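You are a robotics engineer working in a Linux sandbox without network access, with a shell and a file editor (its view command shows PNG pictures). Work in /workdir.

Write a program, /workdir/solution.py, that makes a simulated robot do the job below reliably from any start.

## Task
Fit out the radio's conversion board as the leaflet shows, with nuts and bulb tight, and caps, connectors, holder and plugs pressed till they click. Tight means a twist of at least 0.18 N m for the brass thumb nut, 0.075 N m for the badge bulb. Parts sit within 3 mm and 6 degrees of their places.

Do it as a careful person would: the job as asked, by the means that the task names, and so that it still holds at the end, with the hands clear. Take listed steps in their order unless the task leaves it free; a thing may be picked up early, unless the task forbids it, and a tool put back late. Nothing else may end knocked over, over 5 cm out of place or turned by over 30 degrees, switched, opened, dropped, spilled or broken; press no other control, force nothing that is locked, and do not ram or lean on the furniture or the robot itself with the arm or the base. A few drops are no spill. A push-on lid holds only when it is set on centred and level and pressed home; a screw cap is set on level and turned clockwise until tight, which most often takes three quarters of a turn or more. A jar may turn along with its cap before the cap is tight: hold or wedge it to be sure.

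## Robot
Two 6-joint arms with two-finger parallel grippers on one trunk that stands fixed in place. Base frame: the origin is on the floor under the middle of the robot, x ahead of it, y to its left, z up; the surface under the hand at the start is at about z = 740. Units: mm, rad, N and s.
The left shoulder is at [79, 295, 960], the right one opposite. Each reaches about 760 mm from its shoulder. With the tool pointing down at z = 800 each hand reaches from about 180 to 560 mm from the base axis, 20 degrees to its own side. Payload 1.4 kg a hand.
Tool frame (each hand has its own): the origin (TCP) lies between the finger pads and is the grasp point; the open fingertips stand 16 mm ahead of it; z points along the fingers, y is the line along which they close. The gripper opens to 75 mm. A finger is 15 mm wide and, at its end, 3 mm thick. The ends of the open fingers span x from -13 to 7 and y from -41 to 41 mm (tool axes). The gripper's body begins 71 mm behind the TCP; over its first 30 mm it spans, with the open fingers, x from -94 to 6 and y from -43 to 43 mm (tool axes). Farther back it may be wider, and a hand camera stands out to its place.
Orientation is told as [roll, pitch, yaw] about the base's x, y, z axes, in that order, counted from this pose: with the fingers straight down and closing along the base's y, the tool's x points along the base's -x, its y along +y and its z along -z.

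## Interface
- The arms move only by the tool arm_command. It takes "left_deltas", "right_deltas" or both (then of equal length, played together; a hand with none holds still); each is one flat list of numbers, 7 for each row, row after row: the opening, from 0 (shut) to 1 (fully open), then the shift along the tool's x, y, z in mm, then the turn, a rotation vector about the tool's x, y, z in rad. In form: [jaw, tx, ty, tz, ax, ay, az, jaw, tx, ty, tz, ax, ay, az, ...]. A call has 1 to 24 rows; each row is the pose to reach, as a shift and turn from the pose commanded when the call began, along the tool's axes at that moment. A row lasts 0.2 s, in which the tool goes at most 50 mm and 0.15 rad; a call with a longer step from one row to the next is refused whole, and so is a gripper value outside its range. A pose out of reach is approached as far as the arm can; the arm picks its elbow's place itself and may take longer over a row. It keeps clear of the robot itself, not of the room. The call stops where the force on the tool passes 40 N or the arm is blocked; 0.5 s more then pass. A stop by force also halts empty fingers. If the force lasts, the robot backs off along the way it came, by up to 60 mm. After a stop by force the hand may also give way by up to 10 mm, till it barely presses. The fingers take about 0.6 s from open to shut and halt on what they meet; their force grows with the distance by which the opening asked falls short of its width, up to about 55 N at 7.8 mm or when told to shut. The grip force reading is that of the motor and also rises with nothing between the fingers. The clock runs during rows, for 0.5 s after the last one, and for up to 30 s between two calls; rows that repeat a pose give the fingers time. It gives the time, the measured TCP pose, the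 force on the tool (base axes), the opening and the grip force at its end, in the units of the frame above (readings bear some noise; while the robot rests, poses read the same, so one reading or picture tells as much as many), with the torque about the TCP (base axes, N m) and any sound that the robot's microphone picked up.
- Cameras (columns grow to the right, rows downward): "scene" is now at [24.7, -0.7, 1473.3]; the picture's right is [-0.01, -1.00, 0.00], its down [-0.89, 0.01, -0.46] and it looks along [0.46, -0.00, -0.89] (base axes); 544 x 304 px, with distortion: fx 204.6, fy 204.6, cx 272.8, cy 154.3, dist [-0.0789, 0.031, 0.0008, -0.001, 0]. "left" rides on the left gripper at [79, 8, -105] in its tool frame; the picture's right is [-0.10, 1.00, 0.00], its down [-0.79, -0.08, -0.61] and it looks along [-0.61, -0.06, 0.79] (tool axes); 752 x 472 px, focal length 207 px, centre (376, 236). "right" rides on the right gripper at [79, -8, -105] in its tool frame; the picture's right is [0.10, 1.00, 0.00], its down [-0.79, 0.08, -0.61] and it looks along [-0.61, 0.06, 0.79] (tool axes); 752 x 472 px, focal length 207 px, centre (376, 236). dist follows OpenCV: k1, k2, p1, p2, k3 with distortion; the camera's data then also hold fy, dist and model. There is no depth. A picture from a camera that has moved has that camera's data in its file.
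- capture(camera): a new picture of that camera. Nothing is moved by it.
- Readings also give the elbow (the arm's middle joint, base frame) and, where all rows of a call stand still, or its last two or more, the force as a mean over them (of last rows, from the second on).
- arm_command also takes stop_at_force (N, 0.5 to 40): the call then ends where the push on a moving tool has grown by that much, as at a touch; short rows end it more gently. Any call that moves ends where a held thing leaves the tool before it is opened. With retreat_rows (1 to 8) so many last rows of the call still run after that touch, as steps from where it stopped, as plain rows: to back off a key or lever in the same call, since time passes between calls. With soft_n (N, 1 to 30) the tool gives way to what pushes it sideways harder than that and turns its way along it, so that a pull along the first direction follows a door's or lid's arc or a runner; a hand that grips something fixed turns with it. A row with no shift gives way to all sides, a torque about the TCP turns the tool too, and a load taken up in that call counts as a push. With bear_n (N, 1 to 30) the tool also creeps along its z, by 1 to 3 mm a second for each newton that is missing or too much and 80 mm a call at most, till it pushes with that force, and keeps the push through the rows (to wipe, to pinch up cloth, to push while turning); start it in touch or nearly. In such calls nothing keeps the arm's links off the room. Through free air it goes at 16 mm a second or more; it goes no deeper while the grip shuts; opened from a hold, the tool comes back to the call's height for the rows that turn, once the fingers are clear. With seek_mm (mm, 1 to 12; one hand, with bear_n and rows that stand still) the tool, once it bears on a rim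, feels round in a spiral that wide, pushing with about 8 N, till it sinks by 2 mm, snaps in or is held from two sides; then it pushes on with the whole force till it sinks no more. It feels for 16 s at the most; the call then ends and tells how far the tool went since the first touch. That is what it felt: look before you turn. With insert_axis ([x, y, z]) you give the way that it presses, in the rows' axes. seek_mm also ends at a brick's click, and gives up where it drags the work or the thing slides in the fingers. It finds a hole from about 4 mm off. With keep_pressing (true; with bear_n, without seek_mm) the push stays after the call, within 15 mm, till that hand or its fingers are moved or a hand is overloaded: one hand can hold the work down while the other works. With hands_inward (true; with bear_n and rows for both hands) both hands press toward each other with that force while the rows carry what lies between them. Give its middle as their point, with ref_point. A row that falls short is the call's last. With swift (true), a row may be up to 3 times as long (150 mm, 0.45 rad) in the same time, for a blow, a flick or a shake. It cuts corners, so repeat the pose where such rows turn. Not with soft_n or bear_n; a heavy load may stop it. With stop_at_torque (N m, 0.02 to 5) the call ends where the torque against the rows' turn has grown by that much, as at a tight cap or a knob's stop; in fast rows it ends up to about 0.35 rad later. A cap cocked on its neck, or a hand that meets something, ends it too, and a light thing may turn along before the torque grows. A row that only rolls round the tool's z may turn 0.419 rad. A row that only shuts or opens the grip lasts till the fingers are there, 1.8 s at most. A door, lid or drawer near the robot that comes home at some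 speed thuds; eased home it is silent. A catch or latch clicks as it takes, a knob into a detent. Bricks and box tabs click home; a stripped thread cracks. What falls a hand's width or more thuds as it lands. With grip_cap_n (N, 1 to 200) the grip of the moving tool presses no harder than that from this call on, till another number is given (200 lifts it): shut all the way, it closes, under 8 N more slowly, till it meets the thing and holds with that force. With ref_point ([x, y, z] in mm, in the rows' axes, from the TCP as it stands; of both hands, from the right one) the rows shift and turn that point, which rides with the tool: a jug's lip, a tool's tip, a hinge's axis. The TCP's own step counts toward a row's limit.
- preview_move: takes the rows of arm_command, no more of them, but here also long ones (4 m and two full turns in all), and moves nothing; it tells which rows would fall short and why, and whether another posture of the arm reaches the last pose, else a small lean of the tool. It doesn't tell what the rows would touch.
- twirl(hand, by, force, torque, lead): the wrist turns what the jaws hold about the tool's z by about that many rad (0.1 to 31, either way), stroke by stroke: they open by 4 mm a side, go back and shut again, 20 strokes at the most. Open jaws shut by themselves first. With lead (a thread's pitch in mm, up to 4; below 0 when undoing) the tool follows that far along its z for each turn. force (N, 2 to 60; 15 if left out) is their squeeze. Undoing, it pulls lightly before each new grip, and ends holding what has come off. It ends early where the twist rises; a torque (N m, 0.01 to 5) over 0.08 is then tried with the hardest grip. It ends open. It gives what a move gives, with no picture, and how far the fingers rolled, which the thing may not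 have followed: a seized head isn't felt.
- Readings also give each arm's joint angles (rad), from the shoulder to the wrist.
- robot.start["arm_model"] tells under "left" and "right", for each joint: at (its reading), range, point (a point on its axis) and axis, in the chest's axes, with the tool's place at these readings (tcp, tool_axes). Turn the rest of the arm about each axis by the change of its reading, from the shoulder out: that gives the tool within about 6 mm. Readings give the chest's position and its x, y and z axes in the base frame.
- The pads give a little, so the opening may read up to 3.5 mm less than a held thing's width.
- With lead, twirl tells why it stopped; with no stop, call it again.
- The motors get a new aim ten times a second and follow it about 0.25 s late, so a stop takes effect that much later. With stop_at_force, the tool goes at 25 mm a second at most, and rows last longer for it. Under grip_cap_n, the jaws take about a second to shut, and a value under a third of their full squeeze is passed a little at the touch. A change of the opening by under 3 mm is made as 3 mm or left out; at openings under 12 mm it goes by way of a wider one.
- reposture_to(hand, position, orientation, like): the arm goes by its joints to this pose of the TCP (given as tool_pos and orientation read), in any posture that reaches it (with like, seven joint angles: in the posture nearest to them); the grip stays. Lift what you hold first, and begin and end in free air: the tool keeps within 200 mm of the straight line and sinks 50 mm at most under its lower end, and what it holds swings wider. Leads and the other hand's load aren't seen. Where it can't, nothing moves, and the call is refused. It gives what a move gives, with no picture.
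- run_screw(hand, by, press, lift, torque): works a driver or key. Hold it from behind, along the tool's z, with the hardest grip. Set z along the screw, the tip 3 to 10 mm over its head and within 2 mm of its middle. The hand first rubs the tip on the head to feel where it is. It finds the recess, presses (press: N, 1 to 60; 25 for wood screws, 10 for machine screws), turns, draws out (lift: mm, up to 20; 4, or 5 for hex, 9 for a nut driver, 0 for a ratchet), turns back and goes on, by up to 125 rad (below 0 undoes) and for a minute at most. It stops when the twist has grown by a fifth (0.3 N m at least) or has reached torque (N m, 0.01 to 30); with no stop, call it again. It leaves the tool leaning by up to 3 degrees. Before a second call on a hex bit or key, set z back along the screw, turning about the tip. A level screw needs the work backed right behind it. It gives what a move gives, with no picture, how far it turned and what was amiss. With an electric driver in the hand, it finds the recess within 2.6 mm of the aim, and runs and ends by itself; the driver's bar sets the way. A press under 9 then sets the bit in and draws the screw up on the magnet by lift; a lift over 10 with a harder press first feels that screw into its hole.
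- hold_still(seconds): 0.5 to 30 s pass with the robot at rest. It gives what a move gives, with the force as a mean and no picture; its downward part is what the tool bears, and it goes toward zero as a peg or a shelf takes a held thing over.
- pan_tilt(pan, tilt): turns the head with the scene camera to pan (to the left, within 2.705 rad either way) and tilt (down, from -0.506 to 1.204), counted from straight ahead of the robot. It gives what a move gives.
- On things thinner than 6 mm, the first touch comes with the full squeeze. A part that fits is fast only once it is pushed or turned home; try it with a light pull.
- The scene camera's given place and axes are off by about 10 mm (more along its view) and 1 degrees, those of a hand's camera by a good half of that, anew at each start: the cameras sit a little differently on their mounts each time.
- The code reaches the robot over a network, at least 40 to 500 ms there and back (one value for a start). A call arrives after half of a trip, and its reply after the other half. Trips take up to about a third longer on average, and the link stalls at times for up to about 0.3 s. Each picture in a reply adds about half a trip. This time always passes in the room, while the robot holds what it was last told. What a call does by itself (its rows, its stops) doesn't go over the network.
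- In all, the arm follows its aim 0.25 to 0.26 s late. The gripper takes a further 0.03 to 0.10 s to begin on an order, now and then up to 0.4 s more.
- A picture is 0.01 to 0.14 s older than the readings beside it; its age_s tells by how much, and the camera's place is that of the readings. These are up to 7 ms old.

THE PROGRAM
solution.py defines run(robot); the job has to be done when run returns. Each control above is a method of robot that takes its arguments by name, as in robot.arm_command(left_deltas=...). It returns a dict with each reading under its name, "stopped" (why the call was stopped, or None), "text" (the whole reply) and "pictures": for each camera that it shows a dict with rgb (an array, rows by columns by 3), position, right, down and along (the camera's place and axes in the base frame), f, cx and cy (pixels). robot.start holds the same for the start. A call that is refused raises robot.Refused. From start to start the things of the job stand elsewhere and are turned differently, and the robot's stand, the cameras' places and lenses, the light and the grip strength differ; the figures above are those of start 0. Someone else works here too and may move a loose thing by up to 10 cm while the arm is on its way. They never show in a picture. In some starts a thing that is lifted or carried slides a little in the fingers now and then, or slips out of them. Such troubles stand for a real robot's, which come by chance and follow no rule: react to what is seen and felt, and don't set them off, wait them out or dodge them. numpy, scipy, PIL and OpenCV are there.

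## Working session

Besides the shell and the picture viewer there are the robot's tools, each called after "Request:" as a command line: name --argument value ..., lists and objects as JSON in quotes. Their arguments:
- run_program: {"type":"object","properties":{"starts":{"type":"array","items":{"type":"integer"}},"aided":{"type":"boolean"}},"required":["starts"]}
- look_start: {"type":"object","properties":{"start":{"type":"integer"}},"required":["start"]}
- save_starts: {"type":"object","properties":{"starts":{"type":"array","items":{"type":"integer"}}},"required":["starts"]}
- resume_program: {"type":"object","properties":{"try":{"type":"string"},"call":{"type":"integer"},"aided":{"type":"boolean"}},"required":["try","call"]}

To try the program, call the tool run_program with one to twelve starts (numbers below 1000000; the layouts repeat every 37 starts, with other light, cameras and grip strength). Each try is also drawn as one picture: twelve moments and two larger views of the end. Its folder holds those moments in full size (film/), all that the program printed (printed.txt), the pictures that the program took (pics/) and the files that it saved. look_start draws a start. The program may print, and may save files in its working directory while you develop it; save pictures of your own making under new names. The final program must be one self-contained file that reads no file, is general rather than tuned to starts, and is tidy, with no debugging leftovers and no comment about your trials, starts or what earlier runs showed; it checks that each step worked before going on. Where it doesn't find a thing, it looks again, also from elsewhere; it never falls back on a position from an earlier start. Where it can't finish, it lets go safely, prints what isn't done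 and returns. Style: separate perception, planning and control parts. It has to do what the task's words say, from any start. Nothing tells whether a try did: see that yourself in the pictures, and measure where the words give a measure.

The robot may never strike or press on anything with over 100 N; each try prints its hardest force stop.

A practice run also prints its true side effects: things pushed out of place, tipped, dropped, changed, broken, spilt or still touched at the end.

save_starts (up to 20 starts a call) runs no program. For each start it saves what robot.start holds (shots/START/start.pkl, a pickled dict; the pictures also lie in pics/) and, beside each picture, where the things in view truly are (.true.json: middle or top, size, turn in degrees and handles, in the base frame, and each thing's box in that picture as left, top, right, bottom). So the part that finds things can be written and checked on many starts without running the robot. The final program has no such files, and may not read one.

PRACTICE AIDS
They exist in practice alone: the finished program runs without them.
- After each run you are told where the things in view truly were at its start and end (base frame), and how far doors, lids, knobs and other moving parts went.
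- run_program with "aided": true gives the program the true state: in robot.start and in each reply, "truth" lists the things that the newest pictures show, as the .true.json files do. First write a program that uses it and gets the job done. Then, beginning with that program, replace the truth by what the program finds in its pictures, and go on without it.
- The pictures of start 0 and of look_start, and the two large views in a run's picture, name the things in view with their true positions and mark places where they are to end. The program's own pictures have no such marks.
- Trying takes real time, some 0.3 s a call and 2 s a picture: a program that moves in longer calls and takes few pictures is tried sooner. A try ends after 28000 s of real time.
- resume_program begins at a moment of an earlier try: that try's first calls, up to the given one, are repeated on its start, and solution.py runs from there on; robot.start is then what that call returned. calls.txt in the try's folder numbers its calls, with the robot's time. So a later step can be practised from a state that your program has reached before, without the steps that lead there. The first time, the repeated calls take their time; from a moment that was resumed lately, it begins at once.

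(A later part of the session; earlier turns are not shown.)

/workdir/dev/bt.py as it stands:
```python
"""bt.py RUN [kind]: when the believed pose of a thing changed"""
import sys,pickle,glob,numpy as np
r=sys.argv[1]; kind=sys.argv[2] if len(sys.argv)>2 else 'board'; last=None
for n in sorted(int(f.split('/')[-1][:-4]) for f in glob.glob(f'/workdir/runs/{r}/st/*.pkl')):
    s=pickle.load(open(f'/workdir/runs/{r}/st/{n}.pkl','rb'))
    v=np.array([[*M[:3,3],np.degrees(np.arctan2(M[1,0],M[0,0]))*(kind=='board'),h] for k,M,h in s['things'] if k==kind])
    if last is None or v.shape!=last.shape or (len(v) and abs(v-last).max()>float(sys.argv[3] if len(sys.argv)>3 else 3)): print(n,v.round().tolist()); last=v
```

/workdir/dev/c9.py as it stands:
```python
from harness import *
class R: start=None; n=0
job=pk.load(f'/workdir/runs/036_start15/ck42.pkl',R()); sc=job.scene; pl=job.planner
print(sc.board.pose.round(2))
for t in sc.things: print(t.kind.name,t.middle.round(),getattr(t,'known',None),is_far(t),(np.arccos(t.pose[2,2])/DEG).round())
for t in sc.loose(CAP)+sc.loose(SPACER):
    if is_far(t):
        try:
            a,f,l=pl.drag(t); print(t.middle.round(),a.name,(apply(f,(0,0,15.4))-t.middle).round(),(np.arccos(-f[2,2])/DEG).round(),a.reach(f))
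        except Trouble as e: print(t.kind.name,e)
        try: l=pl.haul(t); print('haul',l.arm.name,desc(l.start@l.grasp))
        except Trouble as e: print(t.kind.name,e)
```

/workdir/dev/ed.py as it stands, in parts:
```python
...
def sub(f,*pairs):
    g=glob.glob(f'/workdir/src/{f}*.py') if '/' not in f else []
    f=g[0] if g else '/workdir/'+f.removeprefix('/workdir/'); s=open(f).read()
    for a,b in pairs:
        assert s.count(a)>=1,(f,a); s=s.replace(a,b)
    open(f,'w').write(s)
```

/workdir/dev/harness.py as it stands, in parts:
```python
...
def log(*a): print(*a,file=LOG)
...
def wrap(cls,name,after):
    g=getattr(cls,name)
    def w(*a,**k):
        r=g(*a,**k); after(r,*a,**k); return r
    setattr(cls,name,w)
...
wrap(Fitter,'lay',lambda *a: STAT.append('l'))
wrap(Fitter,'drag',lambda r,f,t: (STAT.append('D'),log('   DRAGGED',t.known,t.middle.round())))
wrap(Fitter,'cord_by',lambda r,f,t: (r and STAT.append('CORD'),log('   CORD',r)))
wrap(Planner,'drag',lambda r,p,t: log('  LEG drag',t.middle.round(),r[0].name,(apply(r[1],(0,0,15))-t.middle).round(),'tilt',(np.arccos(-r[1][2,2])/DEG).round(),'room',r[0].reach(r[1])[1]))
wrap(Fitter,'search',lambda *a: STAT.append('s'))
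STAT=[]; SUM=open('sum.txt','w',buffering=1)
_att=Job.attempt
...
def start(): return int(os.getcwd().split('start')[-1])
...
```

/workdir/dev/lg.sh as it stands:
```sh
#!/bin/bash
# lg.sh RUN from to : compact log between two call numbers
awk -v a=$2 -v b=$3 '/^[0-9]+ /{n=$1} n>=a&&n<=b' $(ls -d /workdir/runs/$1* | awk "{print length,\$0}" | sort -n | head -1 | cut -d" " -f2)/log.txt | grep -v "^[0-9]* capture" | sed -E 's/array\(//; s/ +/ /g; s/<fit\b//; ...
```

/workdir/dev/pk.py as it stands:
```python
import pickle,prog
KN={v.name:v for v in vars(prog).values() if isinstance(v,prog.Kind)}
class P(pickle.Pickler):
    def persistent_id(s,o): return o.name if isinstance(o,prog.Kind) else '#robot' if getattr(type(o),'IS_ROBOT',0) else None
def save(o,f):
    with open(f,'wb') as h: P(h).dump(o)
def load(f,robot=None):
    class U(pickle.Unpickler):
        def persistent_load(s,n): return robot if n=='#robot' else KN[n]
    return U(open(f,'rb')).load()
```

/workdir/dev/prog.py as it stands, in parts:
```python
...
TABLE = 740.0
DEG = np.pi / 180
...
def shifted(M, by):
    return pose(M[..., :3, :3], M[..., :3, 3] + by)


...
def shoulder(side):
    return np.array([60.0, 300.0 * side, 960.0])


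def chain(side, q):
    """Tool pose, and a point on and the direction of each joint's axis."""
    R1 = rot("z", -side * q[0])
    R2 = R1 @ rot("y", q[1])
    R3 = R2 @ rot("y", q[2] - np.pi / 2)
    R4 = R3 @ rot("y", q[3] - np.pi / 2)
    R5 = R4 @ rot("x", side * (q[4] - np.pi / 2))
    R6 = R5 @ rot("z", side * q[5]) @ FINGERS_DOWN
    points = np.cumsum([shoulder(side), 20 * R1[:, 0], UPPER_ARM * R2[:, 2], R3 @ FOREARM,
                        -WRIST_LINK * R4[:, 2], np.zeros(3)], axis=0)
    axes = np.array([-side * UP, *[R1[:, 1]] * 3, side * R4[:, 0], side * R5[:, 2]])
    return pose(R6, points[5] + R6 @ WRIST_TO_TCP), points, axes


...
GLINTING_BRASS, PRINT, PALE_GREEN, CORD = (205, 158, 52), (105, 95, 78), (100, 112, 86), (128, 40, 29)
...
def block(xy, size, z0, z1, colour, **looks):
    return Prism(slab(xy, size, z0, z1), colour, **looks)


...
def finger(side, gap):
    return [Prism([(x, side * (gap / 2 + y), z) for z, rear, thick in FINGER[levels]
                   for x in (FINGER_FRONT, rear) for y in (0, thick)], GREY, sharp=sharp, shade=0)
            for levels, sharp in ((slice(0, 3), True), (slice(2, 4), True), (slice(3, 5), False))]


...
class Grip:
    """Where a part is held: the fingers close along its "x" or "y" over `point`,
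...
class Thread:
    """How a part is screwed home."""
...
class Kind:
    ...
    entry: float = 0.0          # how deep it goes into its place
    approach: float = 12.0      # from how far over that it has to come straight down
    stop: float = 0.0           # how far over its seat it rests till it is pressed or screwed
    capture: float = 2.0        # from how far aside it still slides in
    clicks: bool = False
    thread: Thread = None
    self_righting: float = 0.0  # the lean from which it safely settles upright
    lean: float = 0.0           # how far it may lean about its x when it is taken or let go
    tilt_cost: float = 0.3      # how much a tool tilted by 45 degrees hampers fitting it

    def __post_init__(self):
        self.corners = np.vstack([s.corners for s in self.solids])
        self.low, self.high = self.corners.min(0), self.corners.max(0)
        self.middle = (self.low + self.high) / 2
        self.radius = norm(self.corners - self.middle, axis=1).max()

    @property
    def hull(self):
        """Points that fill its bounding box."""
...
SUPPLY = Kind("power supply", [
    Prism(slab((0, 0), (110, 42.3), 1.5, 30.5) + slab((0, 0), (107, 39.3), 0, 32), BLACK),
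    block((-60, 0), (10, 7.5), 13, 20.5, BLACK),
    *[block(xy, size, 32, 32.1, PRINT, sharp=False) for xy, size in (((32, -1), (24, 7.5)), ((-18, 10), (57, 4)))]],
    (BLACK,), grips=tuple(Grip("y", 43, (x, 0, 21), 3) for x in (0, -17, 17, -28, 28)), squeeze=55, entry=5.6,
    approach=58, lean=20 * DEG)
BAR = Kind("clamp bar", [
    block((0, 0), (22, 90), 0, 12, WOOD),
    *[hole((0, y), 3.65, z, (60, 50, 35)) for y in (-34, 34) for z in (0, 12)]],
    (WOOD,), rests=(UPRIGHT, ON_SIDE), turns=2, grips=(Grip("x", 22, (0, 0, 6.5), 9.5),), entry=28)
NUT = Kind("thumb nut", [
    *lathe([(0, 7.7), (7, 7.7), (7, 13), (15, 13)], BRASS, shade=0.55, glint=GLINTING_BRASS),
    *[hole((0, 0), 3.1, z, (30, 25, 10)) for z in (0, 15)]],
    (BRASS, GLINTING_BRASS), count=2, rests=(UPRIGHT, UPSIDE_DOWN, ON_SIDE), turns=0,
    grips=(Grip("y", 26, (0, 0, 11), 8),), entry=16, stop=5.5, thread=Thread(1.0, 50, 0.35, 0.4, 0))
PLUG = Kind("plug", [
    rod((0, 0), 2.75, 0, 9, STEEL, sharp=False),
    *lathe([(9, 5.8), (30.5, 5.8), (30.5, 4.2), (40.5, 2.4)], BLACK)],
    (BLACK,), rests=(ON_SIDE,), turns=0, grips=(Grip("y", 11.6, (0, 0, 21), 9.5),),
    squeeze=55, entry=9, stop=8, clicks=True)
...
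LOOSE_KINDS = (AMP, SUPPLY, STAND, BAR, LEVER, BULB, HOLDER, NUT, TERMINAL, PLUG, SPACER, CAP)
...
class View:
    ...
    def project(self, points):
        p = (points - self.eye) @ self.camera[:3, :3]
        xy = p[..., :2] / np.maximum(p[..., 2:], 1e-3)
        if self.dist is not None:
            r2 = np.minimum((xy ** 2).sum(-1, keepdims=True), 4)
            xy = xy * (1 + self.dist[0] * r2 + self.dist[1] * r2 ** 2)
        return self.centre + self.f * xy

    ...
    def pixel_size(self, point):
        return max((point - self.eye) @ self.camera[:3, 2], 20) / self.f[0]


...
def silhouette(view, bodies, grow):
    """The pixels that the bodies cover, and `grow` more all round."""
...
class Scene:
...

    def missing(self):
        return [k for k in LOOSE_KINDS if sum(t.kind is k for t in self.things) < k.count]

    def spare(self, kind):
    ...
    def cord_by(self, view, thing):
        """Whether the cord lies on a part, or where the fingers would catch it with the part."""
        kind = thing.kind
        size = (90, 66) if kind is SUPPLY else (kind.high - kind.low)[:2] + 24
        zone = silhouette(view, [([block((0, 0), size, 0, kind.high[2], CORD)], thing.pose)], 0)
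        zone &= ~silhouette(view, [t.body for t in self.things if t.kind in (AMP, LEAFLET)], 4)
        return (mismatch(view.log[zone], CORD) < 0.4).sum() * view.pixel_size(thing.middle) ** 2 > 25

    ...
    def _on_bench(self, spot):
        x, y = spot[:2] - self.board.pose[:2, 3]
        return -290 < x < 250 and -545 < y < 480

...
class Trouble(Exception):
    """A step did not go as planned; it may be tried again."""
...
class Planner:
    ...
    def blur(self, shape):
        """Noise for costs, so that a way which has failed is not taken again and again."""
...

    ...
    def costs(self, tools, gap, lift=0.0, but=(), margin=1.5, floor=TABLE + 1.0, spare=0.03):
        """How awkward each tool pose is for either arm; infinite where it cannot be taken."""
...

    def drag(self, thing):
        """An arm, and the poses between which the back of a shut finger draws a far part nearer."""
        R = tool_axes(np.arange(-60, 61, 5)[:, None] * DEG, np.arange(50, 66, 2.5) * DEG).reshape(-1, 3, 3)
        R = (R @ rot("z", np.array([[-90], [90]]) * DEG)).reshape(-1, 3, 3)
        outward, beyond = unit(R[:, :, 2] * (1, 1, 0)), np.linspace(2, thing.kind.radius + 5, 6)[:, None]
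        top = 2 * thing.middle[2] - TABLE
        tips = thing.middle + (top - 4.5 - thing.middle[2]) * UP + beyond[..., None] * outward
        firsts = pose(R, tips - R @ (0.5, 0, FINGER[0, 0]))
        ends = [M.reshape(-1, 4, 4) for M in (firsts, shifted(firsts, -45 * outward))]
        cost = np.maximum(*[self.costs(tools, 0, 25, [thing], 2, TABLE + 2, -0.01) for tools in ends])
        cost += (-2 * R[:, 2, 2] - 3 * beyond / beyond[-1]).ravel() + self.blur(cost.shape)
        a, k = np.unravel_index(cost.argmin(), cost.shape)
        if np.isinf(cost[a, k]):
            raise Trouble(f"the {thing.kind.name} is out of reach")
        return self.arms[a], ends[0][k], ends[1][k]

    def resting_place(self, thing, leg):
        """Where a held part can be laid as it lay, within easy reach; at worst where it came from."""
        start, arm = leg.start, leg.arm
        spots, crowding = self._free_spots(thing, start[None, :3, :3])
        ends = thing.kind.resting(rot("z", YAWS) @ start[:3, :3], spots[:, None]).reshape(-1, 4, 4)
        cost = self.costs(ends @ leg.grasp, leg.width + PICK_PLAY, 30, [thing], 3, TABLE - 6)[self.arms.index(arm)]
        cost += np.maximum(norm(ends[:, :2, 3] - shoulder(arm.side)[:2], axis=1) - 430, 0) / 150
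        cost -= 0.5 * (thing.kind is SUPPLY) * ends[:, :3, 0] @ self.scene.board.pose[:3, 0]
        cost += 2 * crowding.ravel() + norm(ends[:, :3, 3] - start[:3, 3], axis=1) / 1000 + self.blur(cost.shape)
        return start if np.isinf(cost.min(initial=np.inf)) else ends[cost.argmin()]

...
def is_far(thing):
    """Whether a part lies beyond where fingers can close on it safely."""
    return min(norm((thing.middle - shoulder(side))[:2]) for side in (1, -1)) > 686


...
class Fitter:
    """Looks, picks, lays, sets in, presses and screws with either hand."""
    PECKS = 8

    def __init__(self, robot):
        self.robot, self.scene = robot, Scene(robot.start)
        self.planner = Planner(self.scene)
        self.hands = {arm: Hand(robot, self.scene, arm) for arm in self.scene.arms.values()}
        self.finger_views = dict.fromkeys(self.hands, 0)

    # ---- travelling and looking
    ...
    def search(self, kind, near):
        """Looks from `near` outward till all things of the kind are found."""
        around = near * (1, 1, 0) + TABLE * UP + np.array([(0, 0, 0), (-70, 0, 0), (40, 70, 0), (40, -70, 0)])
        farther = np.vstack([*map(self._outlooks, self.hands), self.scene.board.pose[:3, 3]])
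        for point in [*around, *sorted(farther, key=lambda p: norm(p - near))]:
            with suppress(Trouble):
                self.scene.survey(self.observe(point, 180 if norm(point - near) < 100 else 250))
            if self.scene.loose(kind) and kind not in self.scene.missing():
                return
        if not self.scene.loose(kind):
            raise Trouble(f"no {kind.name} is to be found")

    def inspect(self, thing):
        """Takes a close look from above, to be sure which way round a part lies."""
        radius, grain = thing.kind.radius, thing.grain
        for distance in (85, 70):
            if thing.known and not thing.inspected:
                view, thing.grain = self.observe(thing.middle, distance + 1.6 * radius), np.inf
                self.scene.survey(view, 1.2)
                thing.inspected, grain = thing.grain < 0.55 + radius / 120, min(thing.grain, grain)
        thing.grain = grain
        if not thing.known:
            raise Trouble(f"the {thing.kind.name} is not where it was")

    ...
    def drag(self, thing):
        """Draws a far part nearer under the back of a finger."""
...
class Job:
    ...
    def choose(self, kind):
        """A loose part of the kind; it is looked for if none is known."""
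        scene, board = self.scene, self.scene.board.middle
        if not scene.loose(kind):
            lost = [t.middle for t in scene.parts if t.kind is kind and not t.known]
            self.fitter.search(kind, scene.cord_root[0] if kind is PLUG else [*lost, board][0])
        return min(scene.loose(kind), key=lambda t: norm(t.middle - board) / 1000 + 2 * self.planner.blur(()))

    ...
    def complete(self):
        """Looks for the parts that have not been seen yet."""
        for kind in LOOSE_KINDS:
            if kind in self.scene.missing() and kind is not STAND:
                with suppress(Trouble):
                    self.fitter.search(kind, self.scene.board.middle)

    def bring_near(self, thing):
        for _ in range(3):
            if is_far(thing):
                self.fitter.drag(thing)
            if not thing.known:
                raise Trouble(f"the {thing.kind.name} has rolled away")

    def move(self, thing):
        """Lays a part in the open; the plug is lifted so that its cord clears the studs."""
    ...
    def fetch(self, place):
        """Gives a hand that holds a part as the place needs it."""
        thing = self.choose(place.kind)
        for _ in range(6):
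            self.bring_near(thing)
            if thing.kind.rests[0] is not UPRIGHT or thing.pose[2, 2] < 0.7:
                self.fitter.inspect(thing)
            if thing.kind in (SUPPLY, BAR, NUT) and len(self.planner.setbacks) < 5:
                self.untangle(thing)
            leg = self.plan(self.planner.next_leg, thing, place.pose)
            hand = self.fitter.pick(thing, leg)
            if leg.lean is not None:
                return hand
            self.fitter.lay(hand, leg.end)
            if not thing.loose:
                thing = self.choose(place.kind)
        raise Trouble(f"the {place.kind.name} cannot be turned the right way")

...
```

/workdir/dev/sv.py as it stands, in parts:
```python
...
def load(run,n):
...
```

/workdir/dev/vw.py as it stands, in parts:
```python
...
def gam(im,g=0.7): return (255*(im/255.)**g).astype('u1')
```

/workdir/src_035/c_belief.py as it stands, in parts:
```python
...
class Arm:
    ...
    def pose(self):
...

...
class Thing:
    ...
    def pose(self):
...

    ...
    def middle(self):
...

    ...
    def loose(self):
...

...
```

```bash
cd /workdir && dev/lg.sh 036_start18 94 186 135 | grep -v "  at \|settle" | head -110; cd dev; python cz.py 2>&1 | tail -3; cat cz.py
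```

```text
94 180s l glide<withdraw<let_go 4 [548.5 -44.5 815.1] F [7.1 -3.5 -2.5]  gap 51.7 0.1
 fit board 643 0.78 2 [0.2 0.6 0.4 0.1 -0.1 0. ]
 fit power supply 261 0.69 7 [-2.6 -0.3 1.2 0.2 -0.9 0. ]
 RESTS [0.35 -2.21 1. 0.82 0.28 0.04] 
CHECKPOINT 95
STEP clear_cord 11 power supply
96 184s l park<travel<observe 18 [267.9 481.1 993. ] F [3.2 1.9 1.5]  gap 74.7 0.1
97 188s r travel<observe<cord_by 14 [542.8 -120.5 852.3] F [-2.5 -0.2 1.1]  gap 74.9 0.0
 fit board 603 0.74 1 [0.1 0.5 0.8 0. 0. -0.1]
 CORD False
99 193s r park<travel<observe 14 [272.5 -474.3 999.3] F [2.7 -3.5 2.1]  gap 74.9 0.1
100 197s l travel<observe<search 16 [545.1 67.4 788. ] F [3.3 -0.8 2. ]  gap 74.7 0.1
 fit board 363 0.55 2 [1.3 1.4 -0.6 0.1 -0. 0.1]
CHECKPOINT 101
STEP fit 12 clamp bar
102 200s l travel<observe<cord_by 4 [511.5 135.9 799.7] F [6.1 -0.6 -1.8]  gap 74.7 0.1
 CORD True
 LEG plug [511. 132. 746.] left yaw -130 tilt 0 askew 37.95 lean -0.00 axis [0. -1. 0.08]
104 206s l travel<pick<move 17 [454.1 151.2 818.7] F [4.7 -2.2 -0.8]  gap 37.6 0.0
105 210s l travel<pick<move 17 [507.3 131.4 790.8] F [2. -1.3 0. ]  gap 37.6 0.1
 fit board 352 0.59 0 [-0.2 -0.4 0.1 0. -0.1 -0.1]
 fit plug 66 0.92 1 [0.3 0.5 0.5 -0.2 0.3 -0.4]
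107 212s l glide<pick<move 3 [507.1 134.4 774.8] F [-5.6 2.7 1. ]  gap 37.6 0.0
108 213s l glide<pick<move 3 [507. 135.6 759.5] F [-5. 2.1 1.3]  gap 37.6 0.0
 fit board 291 0.57 4 [-0.3 1.4 -0.8 0.1 0.2 0.1]
 fit plug 76 0.80 1 [0.2 -0. 0.3 -0.2 0.2 0.8]
111 216s l close<pick<move 2 [507.9 135.4 758.7] F [-1.33 0.57 0.9 ]  gap 10.1 55.0
112 218s l glide<rise<pick 3 [507.4 135. 779.6] F [1.2 0. -2.3]  gap 10.1 54.8
 fit plug 54 0.86 0 [0.9 1. 1.7 0.5 -0.4 0.2]
114 220s l glide<rise<move 8 [508.1 135.9 877.2] F [1.6 -0.9 -1.3]  gap 10.1 55.3
115 222s l travel<lay<move 7 [383.6 27.5 782.9] F [0.5 -0.2 1.2]  gap 10.1 55.2
 fit board 804 0.78 19 [1.3 0. -1.8 -0.2 0.5 0. ]
 fit plug 52 0.69 0 [0.8 0.5 1.4 -0.1 0.1 -0.1]
117 224s l glide<lay<move 4 [385.4 30. 763.9] F [-1.2 0.3 3.8]  gap 10.1 55.3
118 225s l glide<lay<move 3 [382. 27.6 759. ] F [-2.3 0.6 5.8]  gap 10.1 55.3
119 227s l open<let_go<lay 1 [382.3 27.8 759.5] F [-0.89 0.06 0.78]  gap 18.6 0.1
120 229s l glide<withdraw<let_go 4 [382.9 27.4 787.9] F [2.7 -3.1 -1.9]  gap 18.6 0.0
 fit plug 69 0.32 6 [6.9 -3. -0.2 0. -0.1 8.3]
 fit board 803 0.79 4 [0.5 -0.2 0.3 -0. 0.1 -0.1]
122 232s l travel<observe<cord_by 7 [479.5 52. 810.9] F [-4.2 3.7 0.4]  gap 75.0 0.1
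 fit board 517 0.70 6 [-2.6 0.8 1.8 0.5 -0.4 0.2]
 CORD True
 LEG plug [390. 24. 746.] left yaw 60 tilt -0 askew 37.95 lean -0.00 axis [0. 0.98 0.18]
124 239s l travel<pick<move 16 [394.4 70.5 821.4] F [-0.8 0.9 -0.3]  gap 38.0 0.0
125 242s l travel<pick<move 15 [388.5 27.8 786.2] F [-1.1 -0.7 2.5]  gap 38.0 0.0
 fit board 434 0.77 4 [0.7 -0.1 -1. 0.1 -0.1 0. ]
 fit plug 52 1.00 1 [-0.5 -0.1 0.8 0.2 -0.1 0.6]
127 244s l glide<pick<move 3 [387.6 26.4 770.8] F [-0.5 -0.5 1.1]  gap 38.0 0.0
128 245s l glide<pick<move 3 [386.5 26.4 755. ] F [-4.6 3.1 2.3]  gap 38.0 0.1
 fit board 319 0.80 1 [0.4 -0. 0.2 0. -0. 0.1]
 fit plug 57 0.32 5 [0.5 -0.1 0.2 0.1 -0. 1. ]
130 247s l close<pick<move 2 [386. 26.4 755. ] F [0.58 -0.11 2.11]  gap 10.8 55.0
131 248s l glide<rise<pick 3 [385.3 27.3 777.2] F [0.1 -0.6 -1.9]  gap 10.4 54.6
 fit plug 35 0.88 6 [0.2 0.4 2.2 -8.7 4.9 0. ]
133 251s l glide<rise<move 8 [387.8 27.4 875.5] F [0.7 -0.1 -2. ]  gap 10.4 54.5
134 253s l travel<lay<move 9 [377.8 25.5 780.2] F [-0.8 0.4 1.5]  gap 10.4 54.4
 fit board 854 0.89 1 [-0.2 -0.5 -0.1 -0.1 -0. -0.2]
 fit plug 40 0.67 2 [-1.9 -0.2 3.5 -0.9 0.4 0.6]
 fit plug 39 0.64 1 [-2. -0.3 3.8 -0.8 0.3 0.5]
 fit plug 40 0.66 1 [-2.2 -0.3 3.9 -0.9 0.8 0.5]
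136 255s l glide<lay<move 4 [380.1 27.8 760.4] F [-3.9 1.5 1.1]  gap 10.4 55.2
137 256s l glide<lay<move 3 [381.1 26. 755.8] F [-3.5 2. 2. ]  gap 10.6 54.7
138 258s l open<let_go<lay 1 [381.6 24.8 756.1] F [0.16 0.12 0.45]  gap 19.4 0.2
139 259s l glide<withdraw<let_go 4 [383.1 24.3 785.9] F [2.3 -2.1 -2.7]  gap 19.4 0.1
 fit plug 49 0.17 10 [-7.9 7.1 -0.3 0. 0.1 7.5]
 fit board 822 0.91 2 [0.2 -0.3 1. -0.1 -0.1 -0.1]
141 265s l travel<observe<cord_by 15 [517.2 133.9 804. ] F [-0.1 -0.1 1.6]  gap 74.9 0.1
 CORD True
 LEG plug [379. 28. 746.] left yaw -115 tilt 0 askew 37.95 lean 0.00 axis [0. -0.98 0.21]
143 271s l travel<pick<move 16 [403.3 75.3 819.8] F [1.7 -0.2 -1.4]  gap 37.8 0.1
144 274s l travel<pick<move 16 [375.7 28.8 789.9] F [-1. 1.5 1.1]  gap 37.8 0.0
 fit board 700 0.75 2 [-0.8 0.1 -0.7 0.1 0.1 -0.2]
 fit plug 65 0.85 0 [0.2 0.2 0.3 -0.1 0.1 -0.5]
146 276s l glide<pick<move 3 [375.8 30.2 775.4] F [1.7 -0.8 0.6]  gap 37.8 0.1
147 277s l glide<pick<move 3 [375.3 29.8 759.1] F [0. 1.5 2. ]  gap 37.8 0.2
 fit board 623 0.75 2 [0.3 -0.3 -0.2 -0.1 0. -0.1]
 fit plug 76 0.86 1 [0.3 0.4 0.9 -0.2 0.1 -0.1]
149 279s l close<pick<move 2 [375.8 29.6 758.7] F [-1.89 1.85 1.24]  gap 10.3 55.2
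150 280s l glide<rise<pick 3 [376.6 30.7 779.7] F [-0.2 0.5 -2.5]  gap 10.3 55.0
 fit plug 57 0.81 1 [0.9 1.6 2.8 1.7 -0.8 0.5]
152 285s l travel<lay<move 16 [414.9 87.5 800. ] F [8.4 -5. -2.3]  gap 10.3 54.7
153 288s l travel<lay<move 15 [498.4 135.8 781. ] F [1.5 -5.1 1.1]  gap 10.1 54.8
 fit plug 54 0.77 1 [-0.4 -1.3 2.2 0.3 0.2 -0.7]
155 290s l glide<lay<move 4 [492.9 140.8 762. ] F [-1.1 -5.1 2.1]  gap 10.1 54.9
156 292s l glide<lay<move 5 [490.4 145.5 756.1] F [4.3 -8.1 1.4]  gap 10.1 55.3
157 293s l open<let_go<lay 1 [489.6 147.7 755.2] F [2.43 -6.46 1.63]  gap 18.8 0.1
158 294s l glide<withdraw<let_go 4 [488.1 149.4 783. ] F [1.8 -4.5 -1.3]  gap 18.8 0.1
 fit plug 64 0.16 12 [0.7 1. -0.3 -0.1 -0. 20.7]
 LEG clamp bar [518. 84. 746.] right yaw 41 tilt 30 -> yaw -4 tilt 30 final lean -0.00 width 22
160 299s l park<travel<pick 13 [268.4 476.3 1031.3] F [2.5 1.3 -0.1]  gap 75.0 0.0 left hand out of reach approached as far as the arm 
161 304s r travel<pick<fetch 20 [503.4 82.5 788.3] F [0.3 -0.5 0.9]  gap 35.9 0.0
 fit clamp bar 153 0.80 4 [-0. -0.6 1.3 0.2 -0.2 0.1]
163 305s r glide<pick<fetch 3 [509.5 77.4 773.1] F [-1.9 -0.6 0.8]  gap 35.9 0.1
164 306s r glide<pick<fetch 3 [510.2 77.5 757. ] F [-6. -4.4 2.3]  gap 35.9 0.1
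 fit clamp bar 156 0.79 3 [0.5 0.8 -0.5 0.1 -0.2 0. ]
166 308s r close<pick<fetch 2 [511.8 78.8 757.3] F [-3.49 -2.7 1.65]  gap 21.1 32.9
167 310s r glide<rise<pick 3 [510.8 78. 776.6] F [0.1 -0.5 -1.9]  gap 21.1 32.5
 fit clamp bar 127 0.73 7 [-0.2 -0.4 0.6 0. -0.1 1.2]
169 313s r travel<come_over 11 [542.6 -78.1 844.7] F [-2.5 -1.1 0.9]  gap 21.1 32.6
 at [-1.1 0.4 42.7 0. -0.2 0.7]
 fit board 409 0.05 8 [1.1 -2.1 1.9 -0.1 -0.2 -0.2]
 fit board 408 0.09 9 [3. -4.5 2. 0. -0.2 -0.1]
 fit board 320 0.76 2 [-8.1 28.6 -0.3 0.2 -0.1 10.6]
 fit clamp bar 127 0.76 1 [0.1 -0.1 -0.1 0. 0.1 0.3]
171 315s r travel<come_over 4 [524.6 -41.3 844.3] F [-6.6 -4.1 -0.1]  gap 21.1 32.2
 at [1. 2.7 42. 0.3 -0.1 -0.6]
 fit board 404 0.64 12 [0.9 -2.8 -0.5 0. 0.1 -0.4]
 fit clamp bar 127 0.74 1 [0.1 -0.1 -0.1 0.1 0.1 0.1]
173 316s r glide<come_over 1 [523.8 -45.1 840.7] F [-4.1 -1.8 -0.9]  gap 21.1 32.7
 at [-0.1 -0.4 38.7 -0.1 -0.2 -0.2]
    r=sys.argv[1]; ps=[]
      ~~~~~~~~^^^
IndexError: list index out of range
"""cz.py RUN n,n,.. [x0 y0 x1 y1] : plain crops"""
from sv import *
r=sys.argv[1]; ps=[]
for a in sys.argv[2:]:
    n,*b=a.split(','); s,im,v=load(r,n); x0,y0,w=map(int,b) if b else (140,0,470)
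    c=cv2.resize(gam(im,.6)[y0:y0+w,x0:x0+w],(420,420),interpolation=cv2.INTER_CUBIC); cv2.putText(c,n,(4,16),0,.55,(255,255,255),1); ps.append(c)
cv2.imwrite('/workdir/v/a.png',grid(ps,3))
```

```bash
cd /workdir/dev && python cz.py 036_start18 103 116 123 142 154 159
```

```text
(no output)
```

View /workdir/v/a.png

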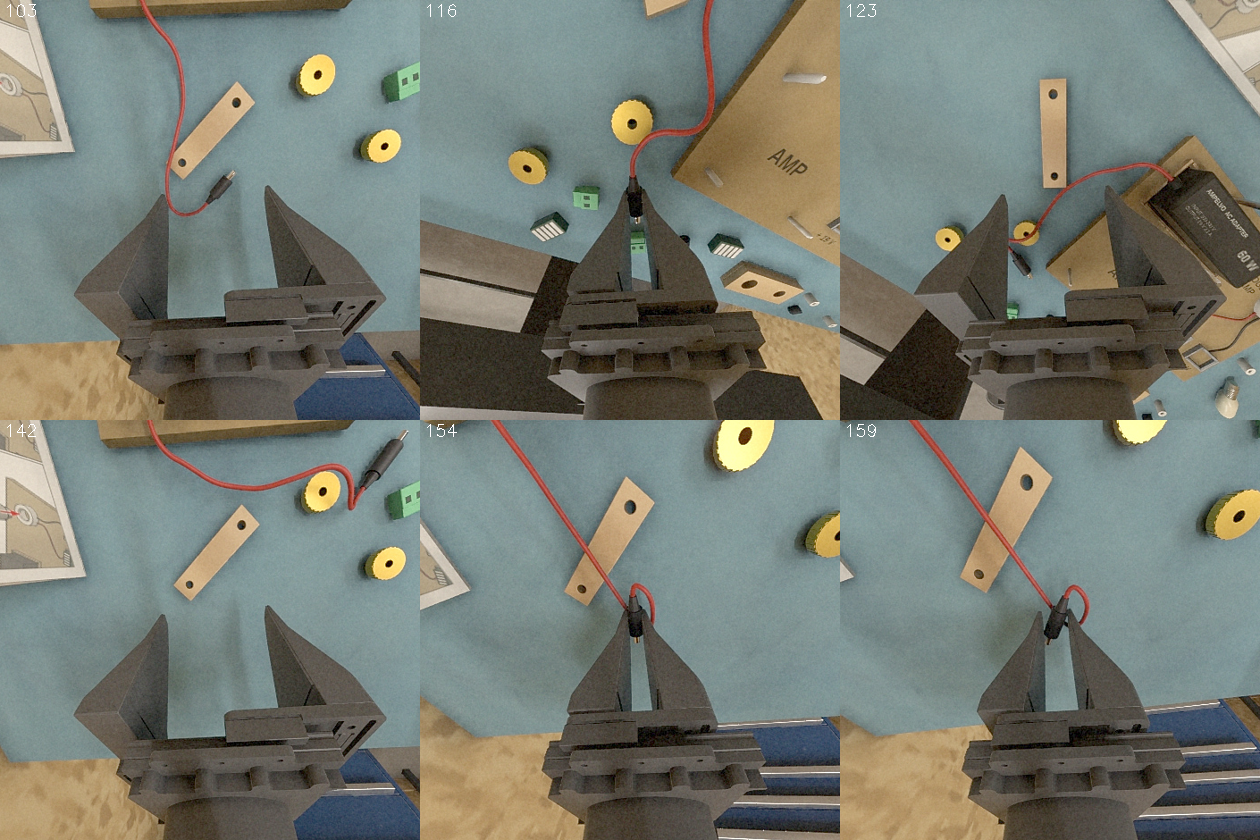

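```bash
cd /workdir/dev && python bt.py 036_start15 plug 8 | head -4; python bt.py 036_start15 spacer 8 | head -8; cat sv.py | head -40; cat ed.py
```

```text
6 []
14 [[533.0, 327.0, 746.0, -0.0, 0.0]]
31 [[533.0, 328.0, 746.0, -0.0, 0.0], [716.0, -92.0, 746.0, -0.0, 0.0]]
33 [[534.0, 328.0, 746.0, -0.0, 0.0], [716.0, -92.0, 746.0, -0.0, 0.0], [360.0, 18.0, 743.0, 0.0, 0.0]]
6 []
12 [[709.0, -117.0, 740.0, 0.0, 0.0]]
14 [[709.0, -117.0, 740.0, 0.0, 0.0], [668.0, -373.0, 740.0, 0.0, 0.0]]
25 [[709.0, -117.0, 740.0, 0.0, 0.0], [667.0, -373.0, 740.0, 0.0, 0.0], [421.0, -286.0, 740.0, 0.0, 0.0], [415.0, -167.0, 740.0, 0.0, 0.0]]
33 [[709.0, -118.0, 740.0, 0.0, 0.0], [667.0, -374.0, 740.0, -0.0, 0.0], [421.0, -286.0, 740.0, -0.0, 0.0]]
61 [[709.0, -118.0, 740.0, -0.0, 0.0], [667.0, -374.0, 740.0, -0.0, 0.0], [421.0, -286.0, 740.0, 0.0, 0.0], [789.0, -119.0, 746.0, 0.0, 0.0]]
118 [[707.0, -118.0, 740.0, 0.0, 0.0], [666.0, -374.0, 740.0, -0.0, 0.0], [420.0, -286.0, 740.0, 0.0, 0.0]]
"""sv.py RUN n n n ... [span] : crops round the TCP, plain and with the believed edges"""
import sys,pickle,glob
from prog import *
from vw import grid,gam
import pk
def load(run,n):
    d=min(glob.glob(f'/workdir/runs/{run}*'),key=len); s=pickle.load(open(f'{d}/st/{n}.pkl','rb')); im=cv2.imread(f'{d}/st/{n}.jpg')
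    v=View.__new__(View); v.camera,v.dist,v.f,v.centre,v.size=s['cam'],None,s['f'],s['c'],np.array(im.shape[1::-1]); v.log=log_colour(im[...,::-1]); return s,im,v
def panel(run,n,span=44,size=330,at=None,dots=True):
    s,im,v=load(run,n); bodies=[(pk.KN[k].solids,M) for k,M,h in s['things']]; g=gripper_bodies(s['tool'],s['gap'])
    c=v.project(apply(s['tool'],(0,0,12)) if at is None else at); z=size/(2*span)
    A=np.array([[-z,0,size/2+z*(c[0]-.5)],[0,-z,size/2+z*(c[1]-.5)]]); a=gam(cv2.warpAffine(im,A,(size,size),flags=cv2.INTER_CUBIC),.7); b=a.copy(); al=bodies+g
    for i in range(len(al)):
        e=Edges.__new__(Edges); e.view=v; P,_=e._visible_points([al[i]]+al[:i]+al[i+1:])
        if len(P):
            for p in (v.project(P)-.5)@A[:,:2].T+A[:,2]: cv2.circle(b,tuple(np.round(p*16).astype(int).tolist()),18,(0,255,255) if i>=len(bodies) else (0,0,255) if s['things'][i][2] else (0,255,0),-1,cv2.LINE_AA,4)
    cv2.putText(a,str(n),(4,16),0,.55,(255,255,255),1); return np.vstack([a,b]) if dots else a
if __name__=='__main__':
    a=sys.argv[2:]; span=[float(x[1:]) for x in a if x[0]=='s'] or [44]; ns=[x for x in a if x.isdigit()]
    cv2.imwrite('/workdir/v/a.png',grid([panel(sys.argv[1],n,span[0],dots='p' not in a) for n in ns],4))
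import glob
def sub(f,*pairs):
    g=glob.glob(f'/workdir/src/{f}*.py') if '/' not in f else []
    f=g[0] if g else '/workdir/'+f.removeprefix('/workdir/'); s=open(f).read()
    for a,b in pairs:
        assert s.count(a)>=1,(f,a); s=s.replace(a,b)
    open(f,'w').write(s)
```

```bash
cd /workdir/dev && python cz.py 036_start15 31 33 41; python - <<'E'
from sv import *
s,im,v=load('036_start15',33)
for p in [(360,18,743),(716,-92,746),(415,-167,747),(420,-89,748)]: print(p,v.project(np.array(p,float)).round(),v.pixel_size(np.array(p,float)))
E
```

```text
(360, 18, 743) [422. 299.] 1.1105944759957158
(716, -92, 746) [ 374. -745.] 0.25876289376775213
(415, -167, 747) [615. 184.] 0.8164237749154459
(420, -89, 748) [517. 217.] 0.8702228125496646Traceback (most recent call last):
  File "/workdir/dev/cz.py", line 5, in <module>
    n,*b=a.split(','); s,im,v=load(r,n); x0,y0,w=map(int,b) if b else (140,0,470)
                              ~~~~^^^^^
  File "/workdir/dev/sv.py", line 7, in load
    d=min(glob.glob(f'/workdir/runs/{run}*'),key=len); s=pickle.load(open(f'{d}/st/{n}.pkl','rb')); im=cv2.imread(f'{d}/st/{n}.jpg')
                                                                     ~~~~^^^^^^^^^^^^^^^^^^^^^^^^
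FileNotFoundError: [Errno 2] No such file or directory: '/workdir/runs/036_start15/st/41.pkl'
```

View /workdir/v/a.png

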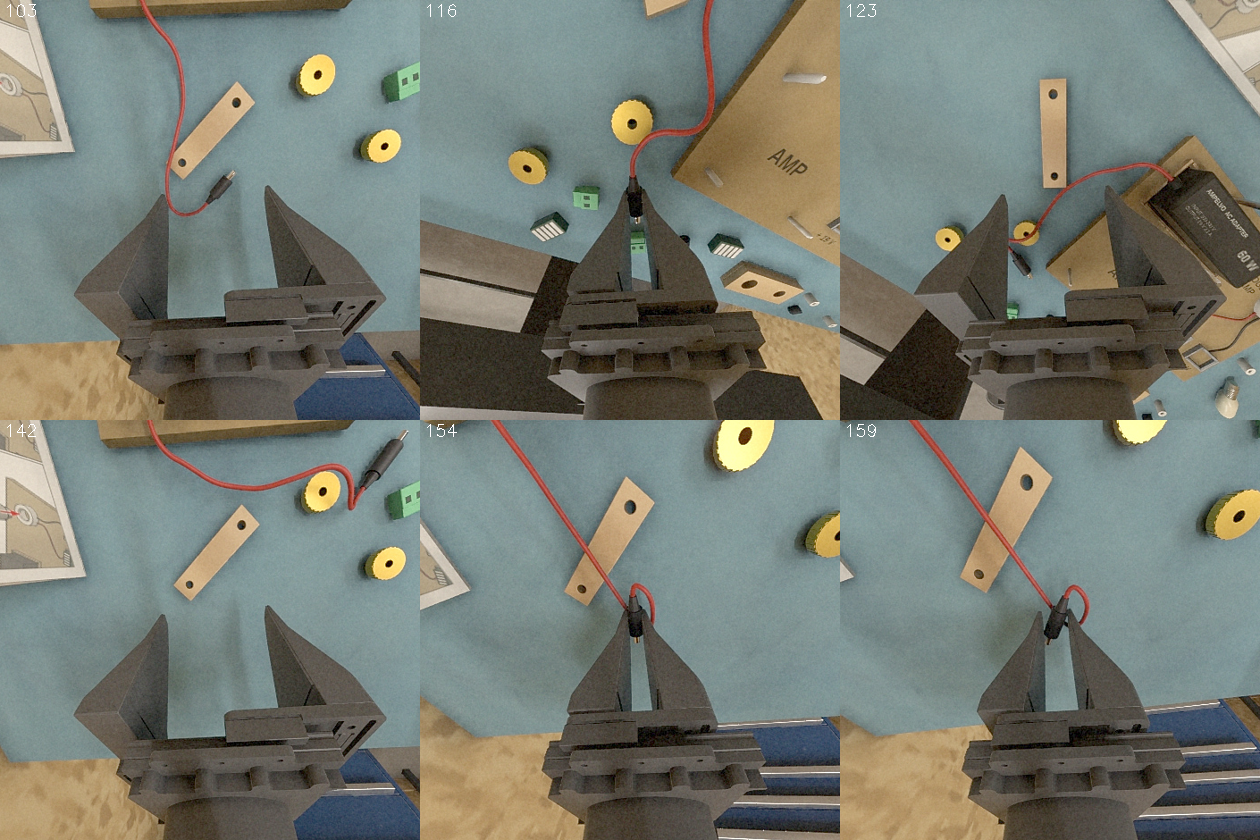

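```bash
cd /workdir/dev && python - <<'E'
from sv import *
ps=[]
for n in (31,33):
    s,im,v=load('036_start15',n); im=gam(im,.7)
    for k,M,h in s['things']:
        p=v.project(M[:3,3])
        if abs(p).max()<2000: cv2.putText(im,k[:4],tuple(p.astype(int).tolist()),0,.4,(0,255,255),1)
    ps.append(im)
cv2.imwrite('/workdir/v/a.png',np.hstack(ps))
E
```

```text
(no output)
```

View /workdir/v/a.png

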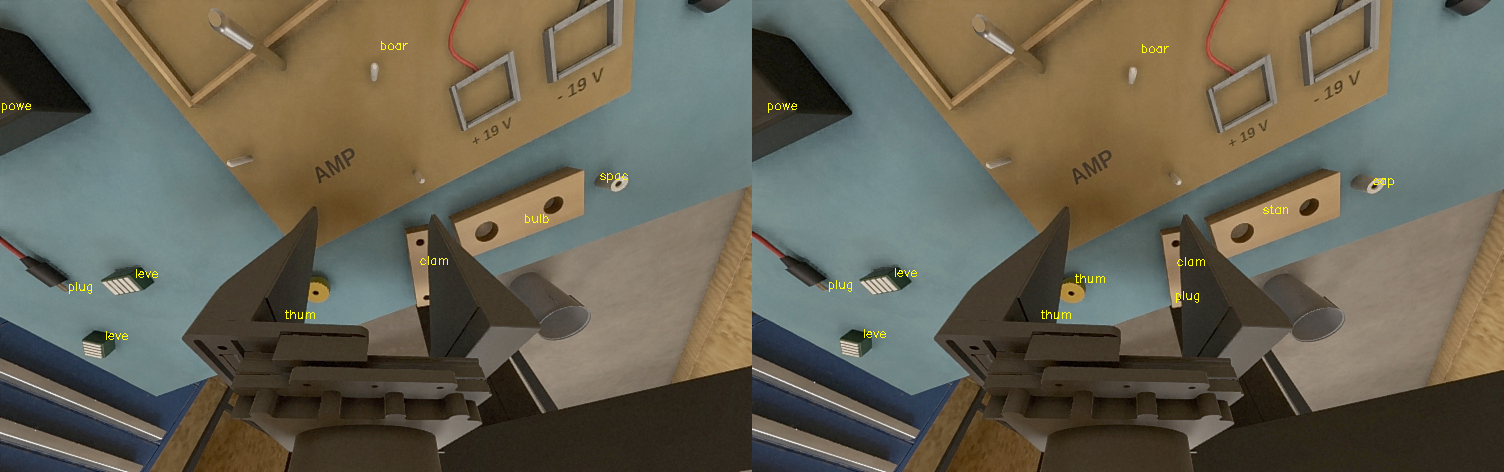

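```bash
cd /workdir && cp -r src src_036 && cd dev && python - <<'E'
import ed
ed.sub('b_mo',
('''    tilt_cost: float = 0.3      # how much a tool tilted by 45 degrees hampers fitting it
''','''    tilt_cost: float = 0.3      # how much a tool tilted by 45 degrees hampers fitting it
    cord_free: tuple = ()       # sizes of the areas round its middle in which the cord would be caught
'''),
('''    approach=58, lean=20 * DEG)''','''    approach=58, lean=20 * DEG, cord_free=((90, 66),))'''),
('''grips=(Grip("x", 22, (0, 0, 6.5), 9.5),), entry=28)''','''grips=(Grip("x", 22, (0, 0, 6.5), 9.5),), entry=28,
    cord_free=((22, 88), (42, 28)))'''),
('''thread=Thread(1.0, 50, 0.35, 0.4, 0))''','''thread=Thread(1.0, 50, 0.35, 0.4, 0),
    cord_free=((36, 22), (22, 36)))'''))
ed.sub('e_sc',
('''    def missing(self):
        return [k for k in LOOSE_KINDS if sum(t.kind is k for t in self.things) < k.count]
''','''    def tally(self, kind):
        return sum(t.kind is kind for t in self.things)

    def missing(self):
        return [kind for kind in LOOSE_KINDS if self.tally(kind) < kind.count]

    def surplus(self):
        """Loose things of a kind of which too many are known, the least well seen first."""
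        for thing in sorted(self.parts, key=lambda t: -t.grain):
            if thing.loose and self.tally(thing.kind) > thing.kind.count:
                yield thing
'''),
('''        kind = thing.kind
        size = (90, 66) if kind is SUPPLY else (kind.high - kind.low)[:2] + 24
        zone = silhouette(view, [([block((0, 0), size, 0, kind.high[2], CORD)], thing.pose)], 0)
''','''        areas = [block((0, 0), size, 0, thing.kind.high[2], CORD) for size in thing.kind.cord_free]
        zone = silhouette(view, [(areas, thing.pose)], 0)
'''),
('''        return -290 < x < 250 and -545 < y < 480''','''        return -290 < x < 250 and -545 < y < 480 and stretch_to(spot) < 745'''))
ed.sub('a_ge',
('''def chain(side, q):''','''def stretch_to(point):
    """How far a point lies from the nearer shoulder, seen from above."""
    return min(norm((point - shoulder(side))[:2]) for side in (1, -1))


def chain(side, q):'''))
ed.sub('f_pl',
('''    return min(norm((thing.middle - shoulder(side))[:2]) for side in (1, -1)) > 686''','''    return stretch_to(thing.middle) > 686'''),
('''        """An arm, and the poses between which the back of a shut finger draws a far part nearer."""''',
'''        """An arm, and the poses between which the back of a shut finger draws a far part nearer;
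        None where there is no room for that."""'''),
('''        ends = [M.reshape(-1, 4, 4) for M in (firsts, shifted(firsts, -45 * outward))]
        cost = np.maximum(*[self.costs(tools, 0, 25, [thing], 2, TABLE + 2, -0.01) for tools in ends])
        cost += (-2 * R[:, 2, 2] - 3 * beyond / beyond[-1]).ravel() + self.blur(cost.shape)
        a, k = np.unravel_index(cost.argmin(), cost.shape)
        if np.isinf(cost[a, k]):
            raise Trouble(f"the {thing.kind.name} is out of reach")
        return self.arms[a], ends[0][k], ends[1][k]
''','''        for way in (45, 30, 18):
            ends = [M.reshape(-1, 4, 4) for M in (firsts, shifted(firsts, -way * outward))]
            cost = np.maximum(*[self.costs(tools, 0, 25, [thing], 2, TABLE + 2, -0.01) for tools in ends])
            cost += (-2 * R[:, 2, 2] - 3 * beyond / beyond[-1]).ravel() + self.blur(cost.shape)
            a, k = np.unravel_index(cost.argmin(), cost.shape)
            if np.isfinite(cost[a, k]):
                return self.arms[a], ends[0][k], ends[1][k]
        return None
'''),
('''        cost -= 0.5 * (thing.kind is SUPPLY) * ends[:, :3, 0] @ self.scene.board.pose[:3, 0]
''','''        cost -= 0.5 * (thing.kind is SUPPLY) * ends[:, :3, 0] @ self.scene.board.pose[:3, 0]
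        cost -= 1.5 * (thing.kind is PLUG) * ends[:, :3, 2] @ start[:3, 2]     # or the cord winds round a finger
'''))
ed.sub('h_sk',
('''    PECKS = 8''','''    PECKS = 6'''),
('''            if self.scene.loose(kind) and kind not in self.scene.missing():
                return
        if not self.scene.loose(kind):
''','''            self.review(self.scene.surplus())
            if self.scene.loose(kind) and kind not in self.scene.missing():
                return
        self.review(t for t in self.scene.parts if t.loose and not self.scene.loose(kind))
        if not self.scene.loose(kind):
'''),
('''    def inspect(self, thing):''','''    def review(self, things):
        """Takes a close look at things that may have been mistaken."""
        for thing in things:
            with suppress(Trouble):
                self.inspect(thing)

    def inspect(self, thing):'''),
('''    def drag(self, thing):
        """Draws a far part nearer under the back of a finger."""
        (arm, first, last), believed = self.planner.drag(thing), thing.middle
        hand = self.hands[arm]
''','''    def drag(self, thing, arm, first, last):
        """Draws a far part nearer under the back of a finger."""
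        hand, believed = self.hands[arm], thing.middle
'''))
ed.sub('i_jo',
('''        if not scene.loose(kind):
            lost =''','''        self.fitter.review(scene.surplus())
        if not scene.loose(kind):
            lost ='''),
('''        """Looks for the parts that have not been seen yet."""
''','''        """Looks for the parts that have not been seen yet."""
        self.fitter.review(self.scene.surplus())
'''),
('''            if is_far(thing):
                self.fitter.drag(thing)
''','''            if is_far(thing):
                self.fitter.inspect(thing)
            way = is_far(thing) and self.planner.drag(thing)
            if way:
                self.fitter.drag(thing, *way)
'''),
('''            if thing.kind in (SUPPLY, BAR, NUT) and len''','''            if thing.kind.cord_free and len'''))
ed.sub('dev/harness.py',
('''wrap(Fitter,'drag',lambda r,f,t: (''','''wrap(Fitter,'drag',lambda r,f,t,*a: ('''),
('''wrap(Planner,'drag',lambda r,p,t: log(''','''wrap(Planner,'drag',lambda r,p,t: r and log('''),
('''STAT=[]; SUM''','''_rv=Fitter.review
def review(f,things):
    def g():
        for t in things:
            if not t.inspected: STAT.append('r'); log('   REVIEW',t.kind.name,t.middle.round())
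            yield t
    return _rv(f,g())
Fitter.review=review
STAT=[]; SUM'''))
E
cd .. && ./build.sh && cd dev && sed -i 's/a,f,l=pl.drag(t); print/a,f,l=pl.drag(t) or (0,0,0); a and print(norm((l-f)[:3,3]).round(),end=" "); a and print/' c9.py && python c9.py | tail -5; sed -n 95,211p ../src/c_belief.py
```

```text
stand [420. -89. 748.] True False 0.0
thumb nut [426. 106. 748.] True False 0.0
18.0 [705.  -1. 746.] right [ 9. -1.  1.] 50.0 (array([0.48, 1.51, 0.53, 0.33, 2.  , 1.93]), np.float64(0.014647291216548786))
haul right yaw -18 tilt 42
spacer the spacer is out of reach

    @property
    def pose(self):
        return self.pose_at(self.q)

    @property
    def mount(self):
        return self.told_mount @ twist(self.errors[self.MOUNT])

    def reach(self, M):
        """Readings that put the tool at the poses M, and the room left to the joints' ends."""
        q, bend = solve_joints(self.side, inv(self.base) @ M)
        q = q - self.errors[self.OFFSET]
        room = np.minimum(q - JOINT_LOW, JOINT_HIGH - q).min(-1)
        return q, np.minimum(room, (bend - self.errors[2] - 0.25) / 3)

    def within_reach(self, M):
        """M, or the pose next to it on the same level that the arm can take."""
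        inward = unit((shoulder(self.side) - M[:3, 3]) * (1, 1, 0))
        poses = shifted(M, np.outer((0, 10, 20, 35, 50, 70, -15, -30, -60), inward))
        return poses[np.minimum(self.reach(poses)[1], 0.01).argmax()]

    def joints_for(self, M):
        q = self.reach(M)[0]
        return q - (self._true_joints(q) - q - self.errors[self.OFFSET])

    def jacobian(self, camera=False):
        """The world twist of the tool, or of its camera, for each error of the belief."""
        _, points, axes = chain(self.side, self._true_joints(self.q))
        joints = adjoint(self.base) @ np.c_[np.cross(points, axes), axes].T
        mount = adjoint(self.pose @ self.mount) * camera
        own = np.c_[joints, adjoint(pose(p=shoulder(self.side))), mount,
                    joints[:, 3:5] * self._hang(self.q), joints, np.eye(6, 3)]
        return own @ self.belief.selector(self.slot)


class Thing:
    """A thing that lies in the room (no parent), rides on another thing or is held by an arm."""

    def __init__(self, belief, kind):
        self.belief, self.kind = belief, kind
        self.slot = belief.admit(self, np.ones(6))
        self.parent, self.local, self.known = None, np.eye(4), False
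        self.grain = np.inf     # the size of a pixel in the picture in which it was recognised
        self.inspected = False  # whether that was a close look from above

    def nudge(self, by):
        self.local = self.local @ twist(by)

    @property
    def pose(self):
        return self.parent.pose @ self.local if self.parent else self.local

    @property
    def middle(self):
        return apply(self.pose, self.kind.middle)

    @property
    def body(self):
        return self.kind.solids, self.pose

    @property
    def loose(self):
        return self.known and self.parent is None and self.kind in LOOSE_KINDS

    @property
    def held(self):
        return isinstance(self.parent, Arm)

    def rides_on(self, other):
        return self.parent is other or isinstance(self.parent, Thing) and self.parent.rides_on(other)

    def jacobian(self):
        own = adjoint(self.pose) @ self.belief.selector(self.slot)
        return own + self.parent.jacobian() if self.parent else own

    def doubt(self, against, point):
        """The covariance of a point that rides on the thing, as seen from another thing."""
        return self.belief.spread((adjoint(pose(p=-point)) @ (self.jacobian() - against.jacobian()))[:3])

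    def _own_noise(self, spread, axes):
        A = adjoint(pose(self.pose[:3, :3].T @ axes, self.kind.middle))
        return A @ np.diag(np.square(spread)) @ A.T

    def put(self, M, spread, parent=None):
        """Starts afresh at M; spread is about the middle, in the room's axes."""
        self.parent, self.known = parent, True
        self.local = inv(parent.pose) @ M if parent else M
        self.belief.replace(self.slot, 0 * self.belief.selector(self.slot),
                            self._own_noise(spread, np.eye(3)))

    def forget(self):
        self.hand_to(None)
        self.known = False

    def loosen(self, spread, axes=np.eye(3)):
        self.belief.cov[self.slot, self.slot] += self._own_noise(spread, axes)

    def hand_to(self, parent):
        """Changes the parent and keeps all that is known about the pose."""
        M, A = self.pose, self.jacobian() - (parent.jacobian() if parent else 0)
        self.belief.replace(self.slot, adjoint(inv(M)) @ A, 0)
        self.parent, self.local = parent, inv(parent.pose) @ M if parent else M

    def constrain(self, M, spread, axes=np.eye(3), against=None):
        """Takes it as measured that the thing is at M, which rides on `against`."""
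        frame = pose(axes, self.middle)
        A = adjoint(inv(frame)) @ (self.jacobian() - (against.jacobian() if against else 0))
        H = np.diag(1 / np.square(spread))
        self.belief.update(A, H, H @ untwist(inv(frame) @ M @ inv(self.pose) @ frame), 0)


def camera_pose(picture):
    u, _, v = np.linalg.svd(np.array([picture["right"], picture["down"], picture["along"]]).T)
    return pose(u @ v, picture["position"])
```

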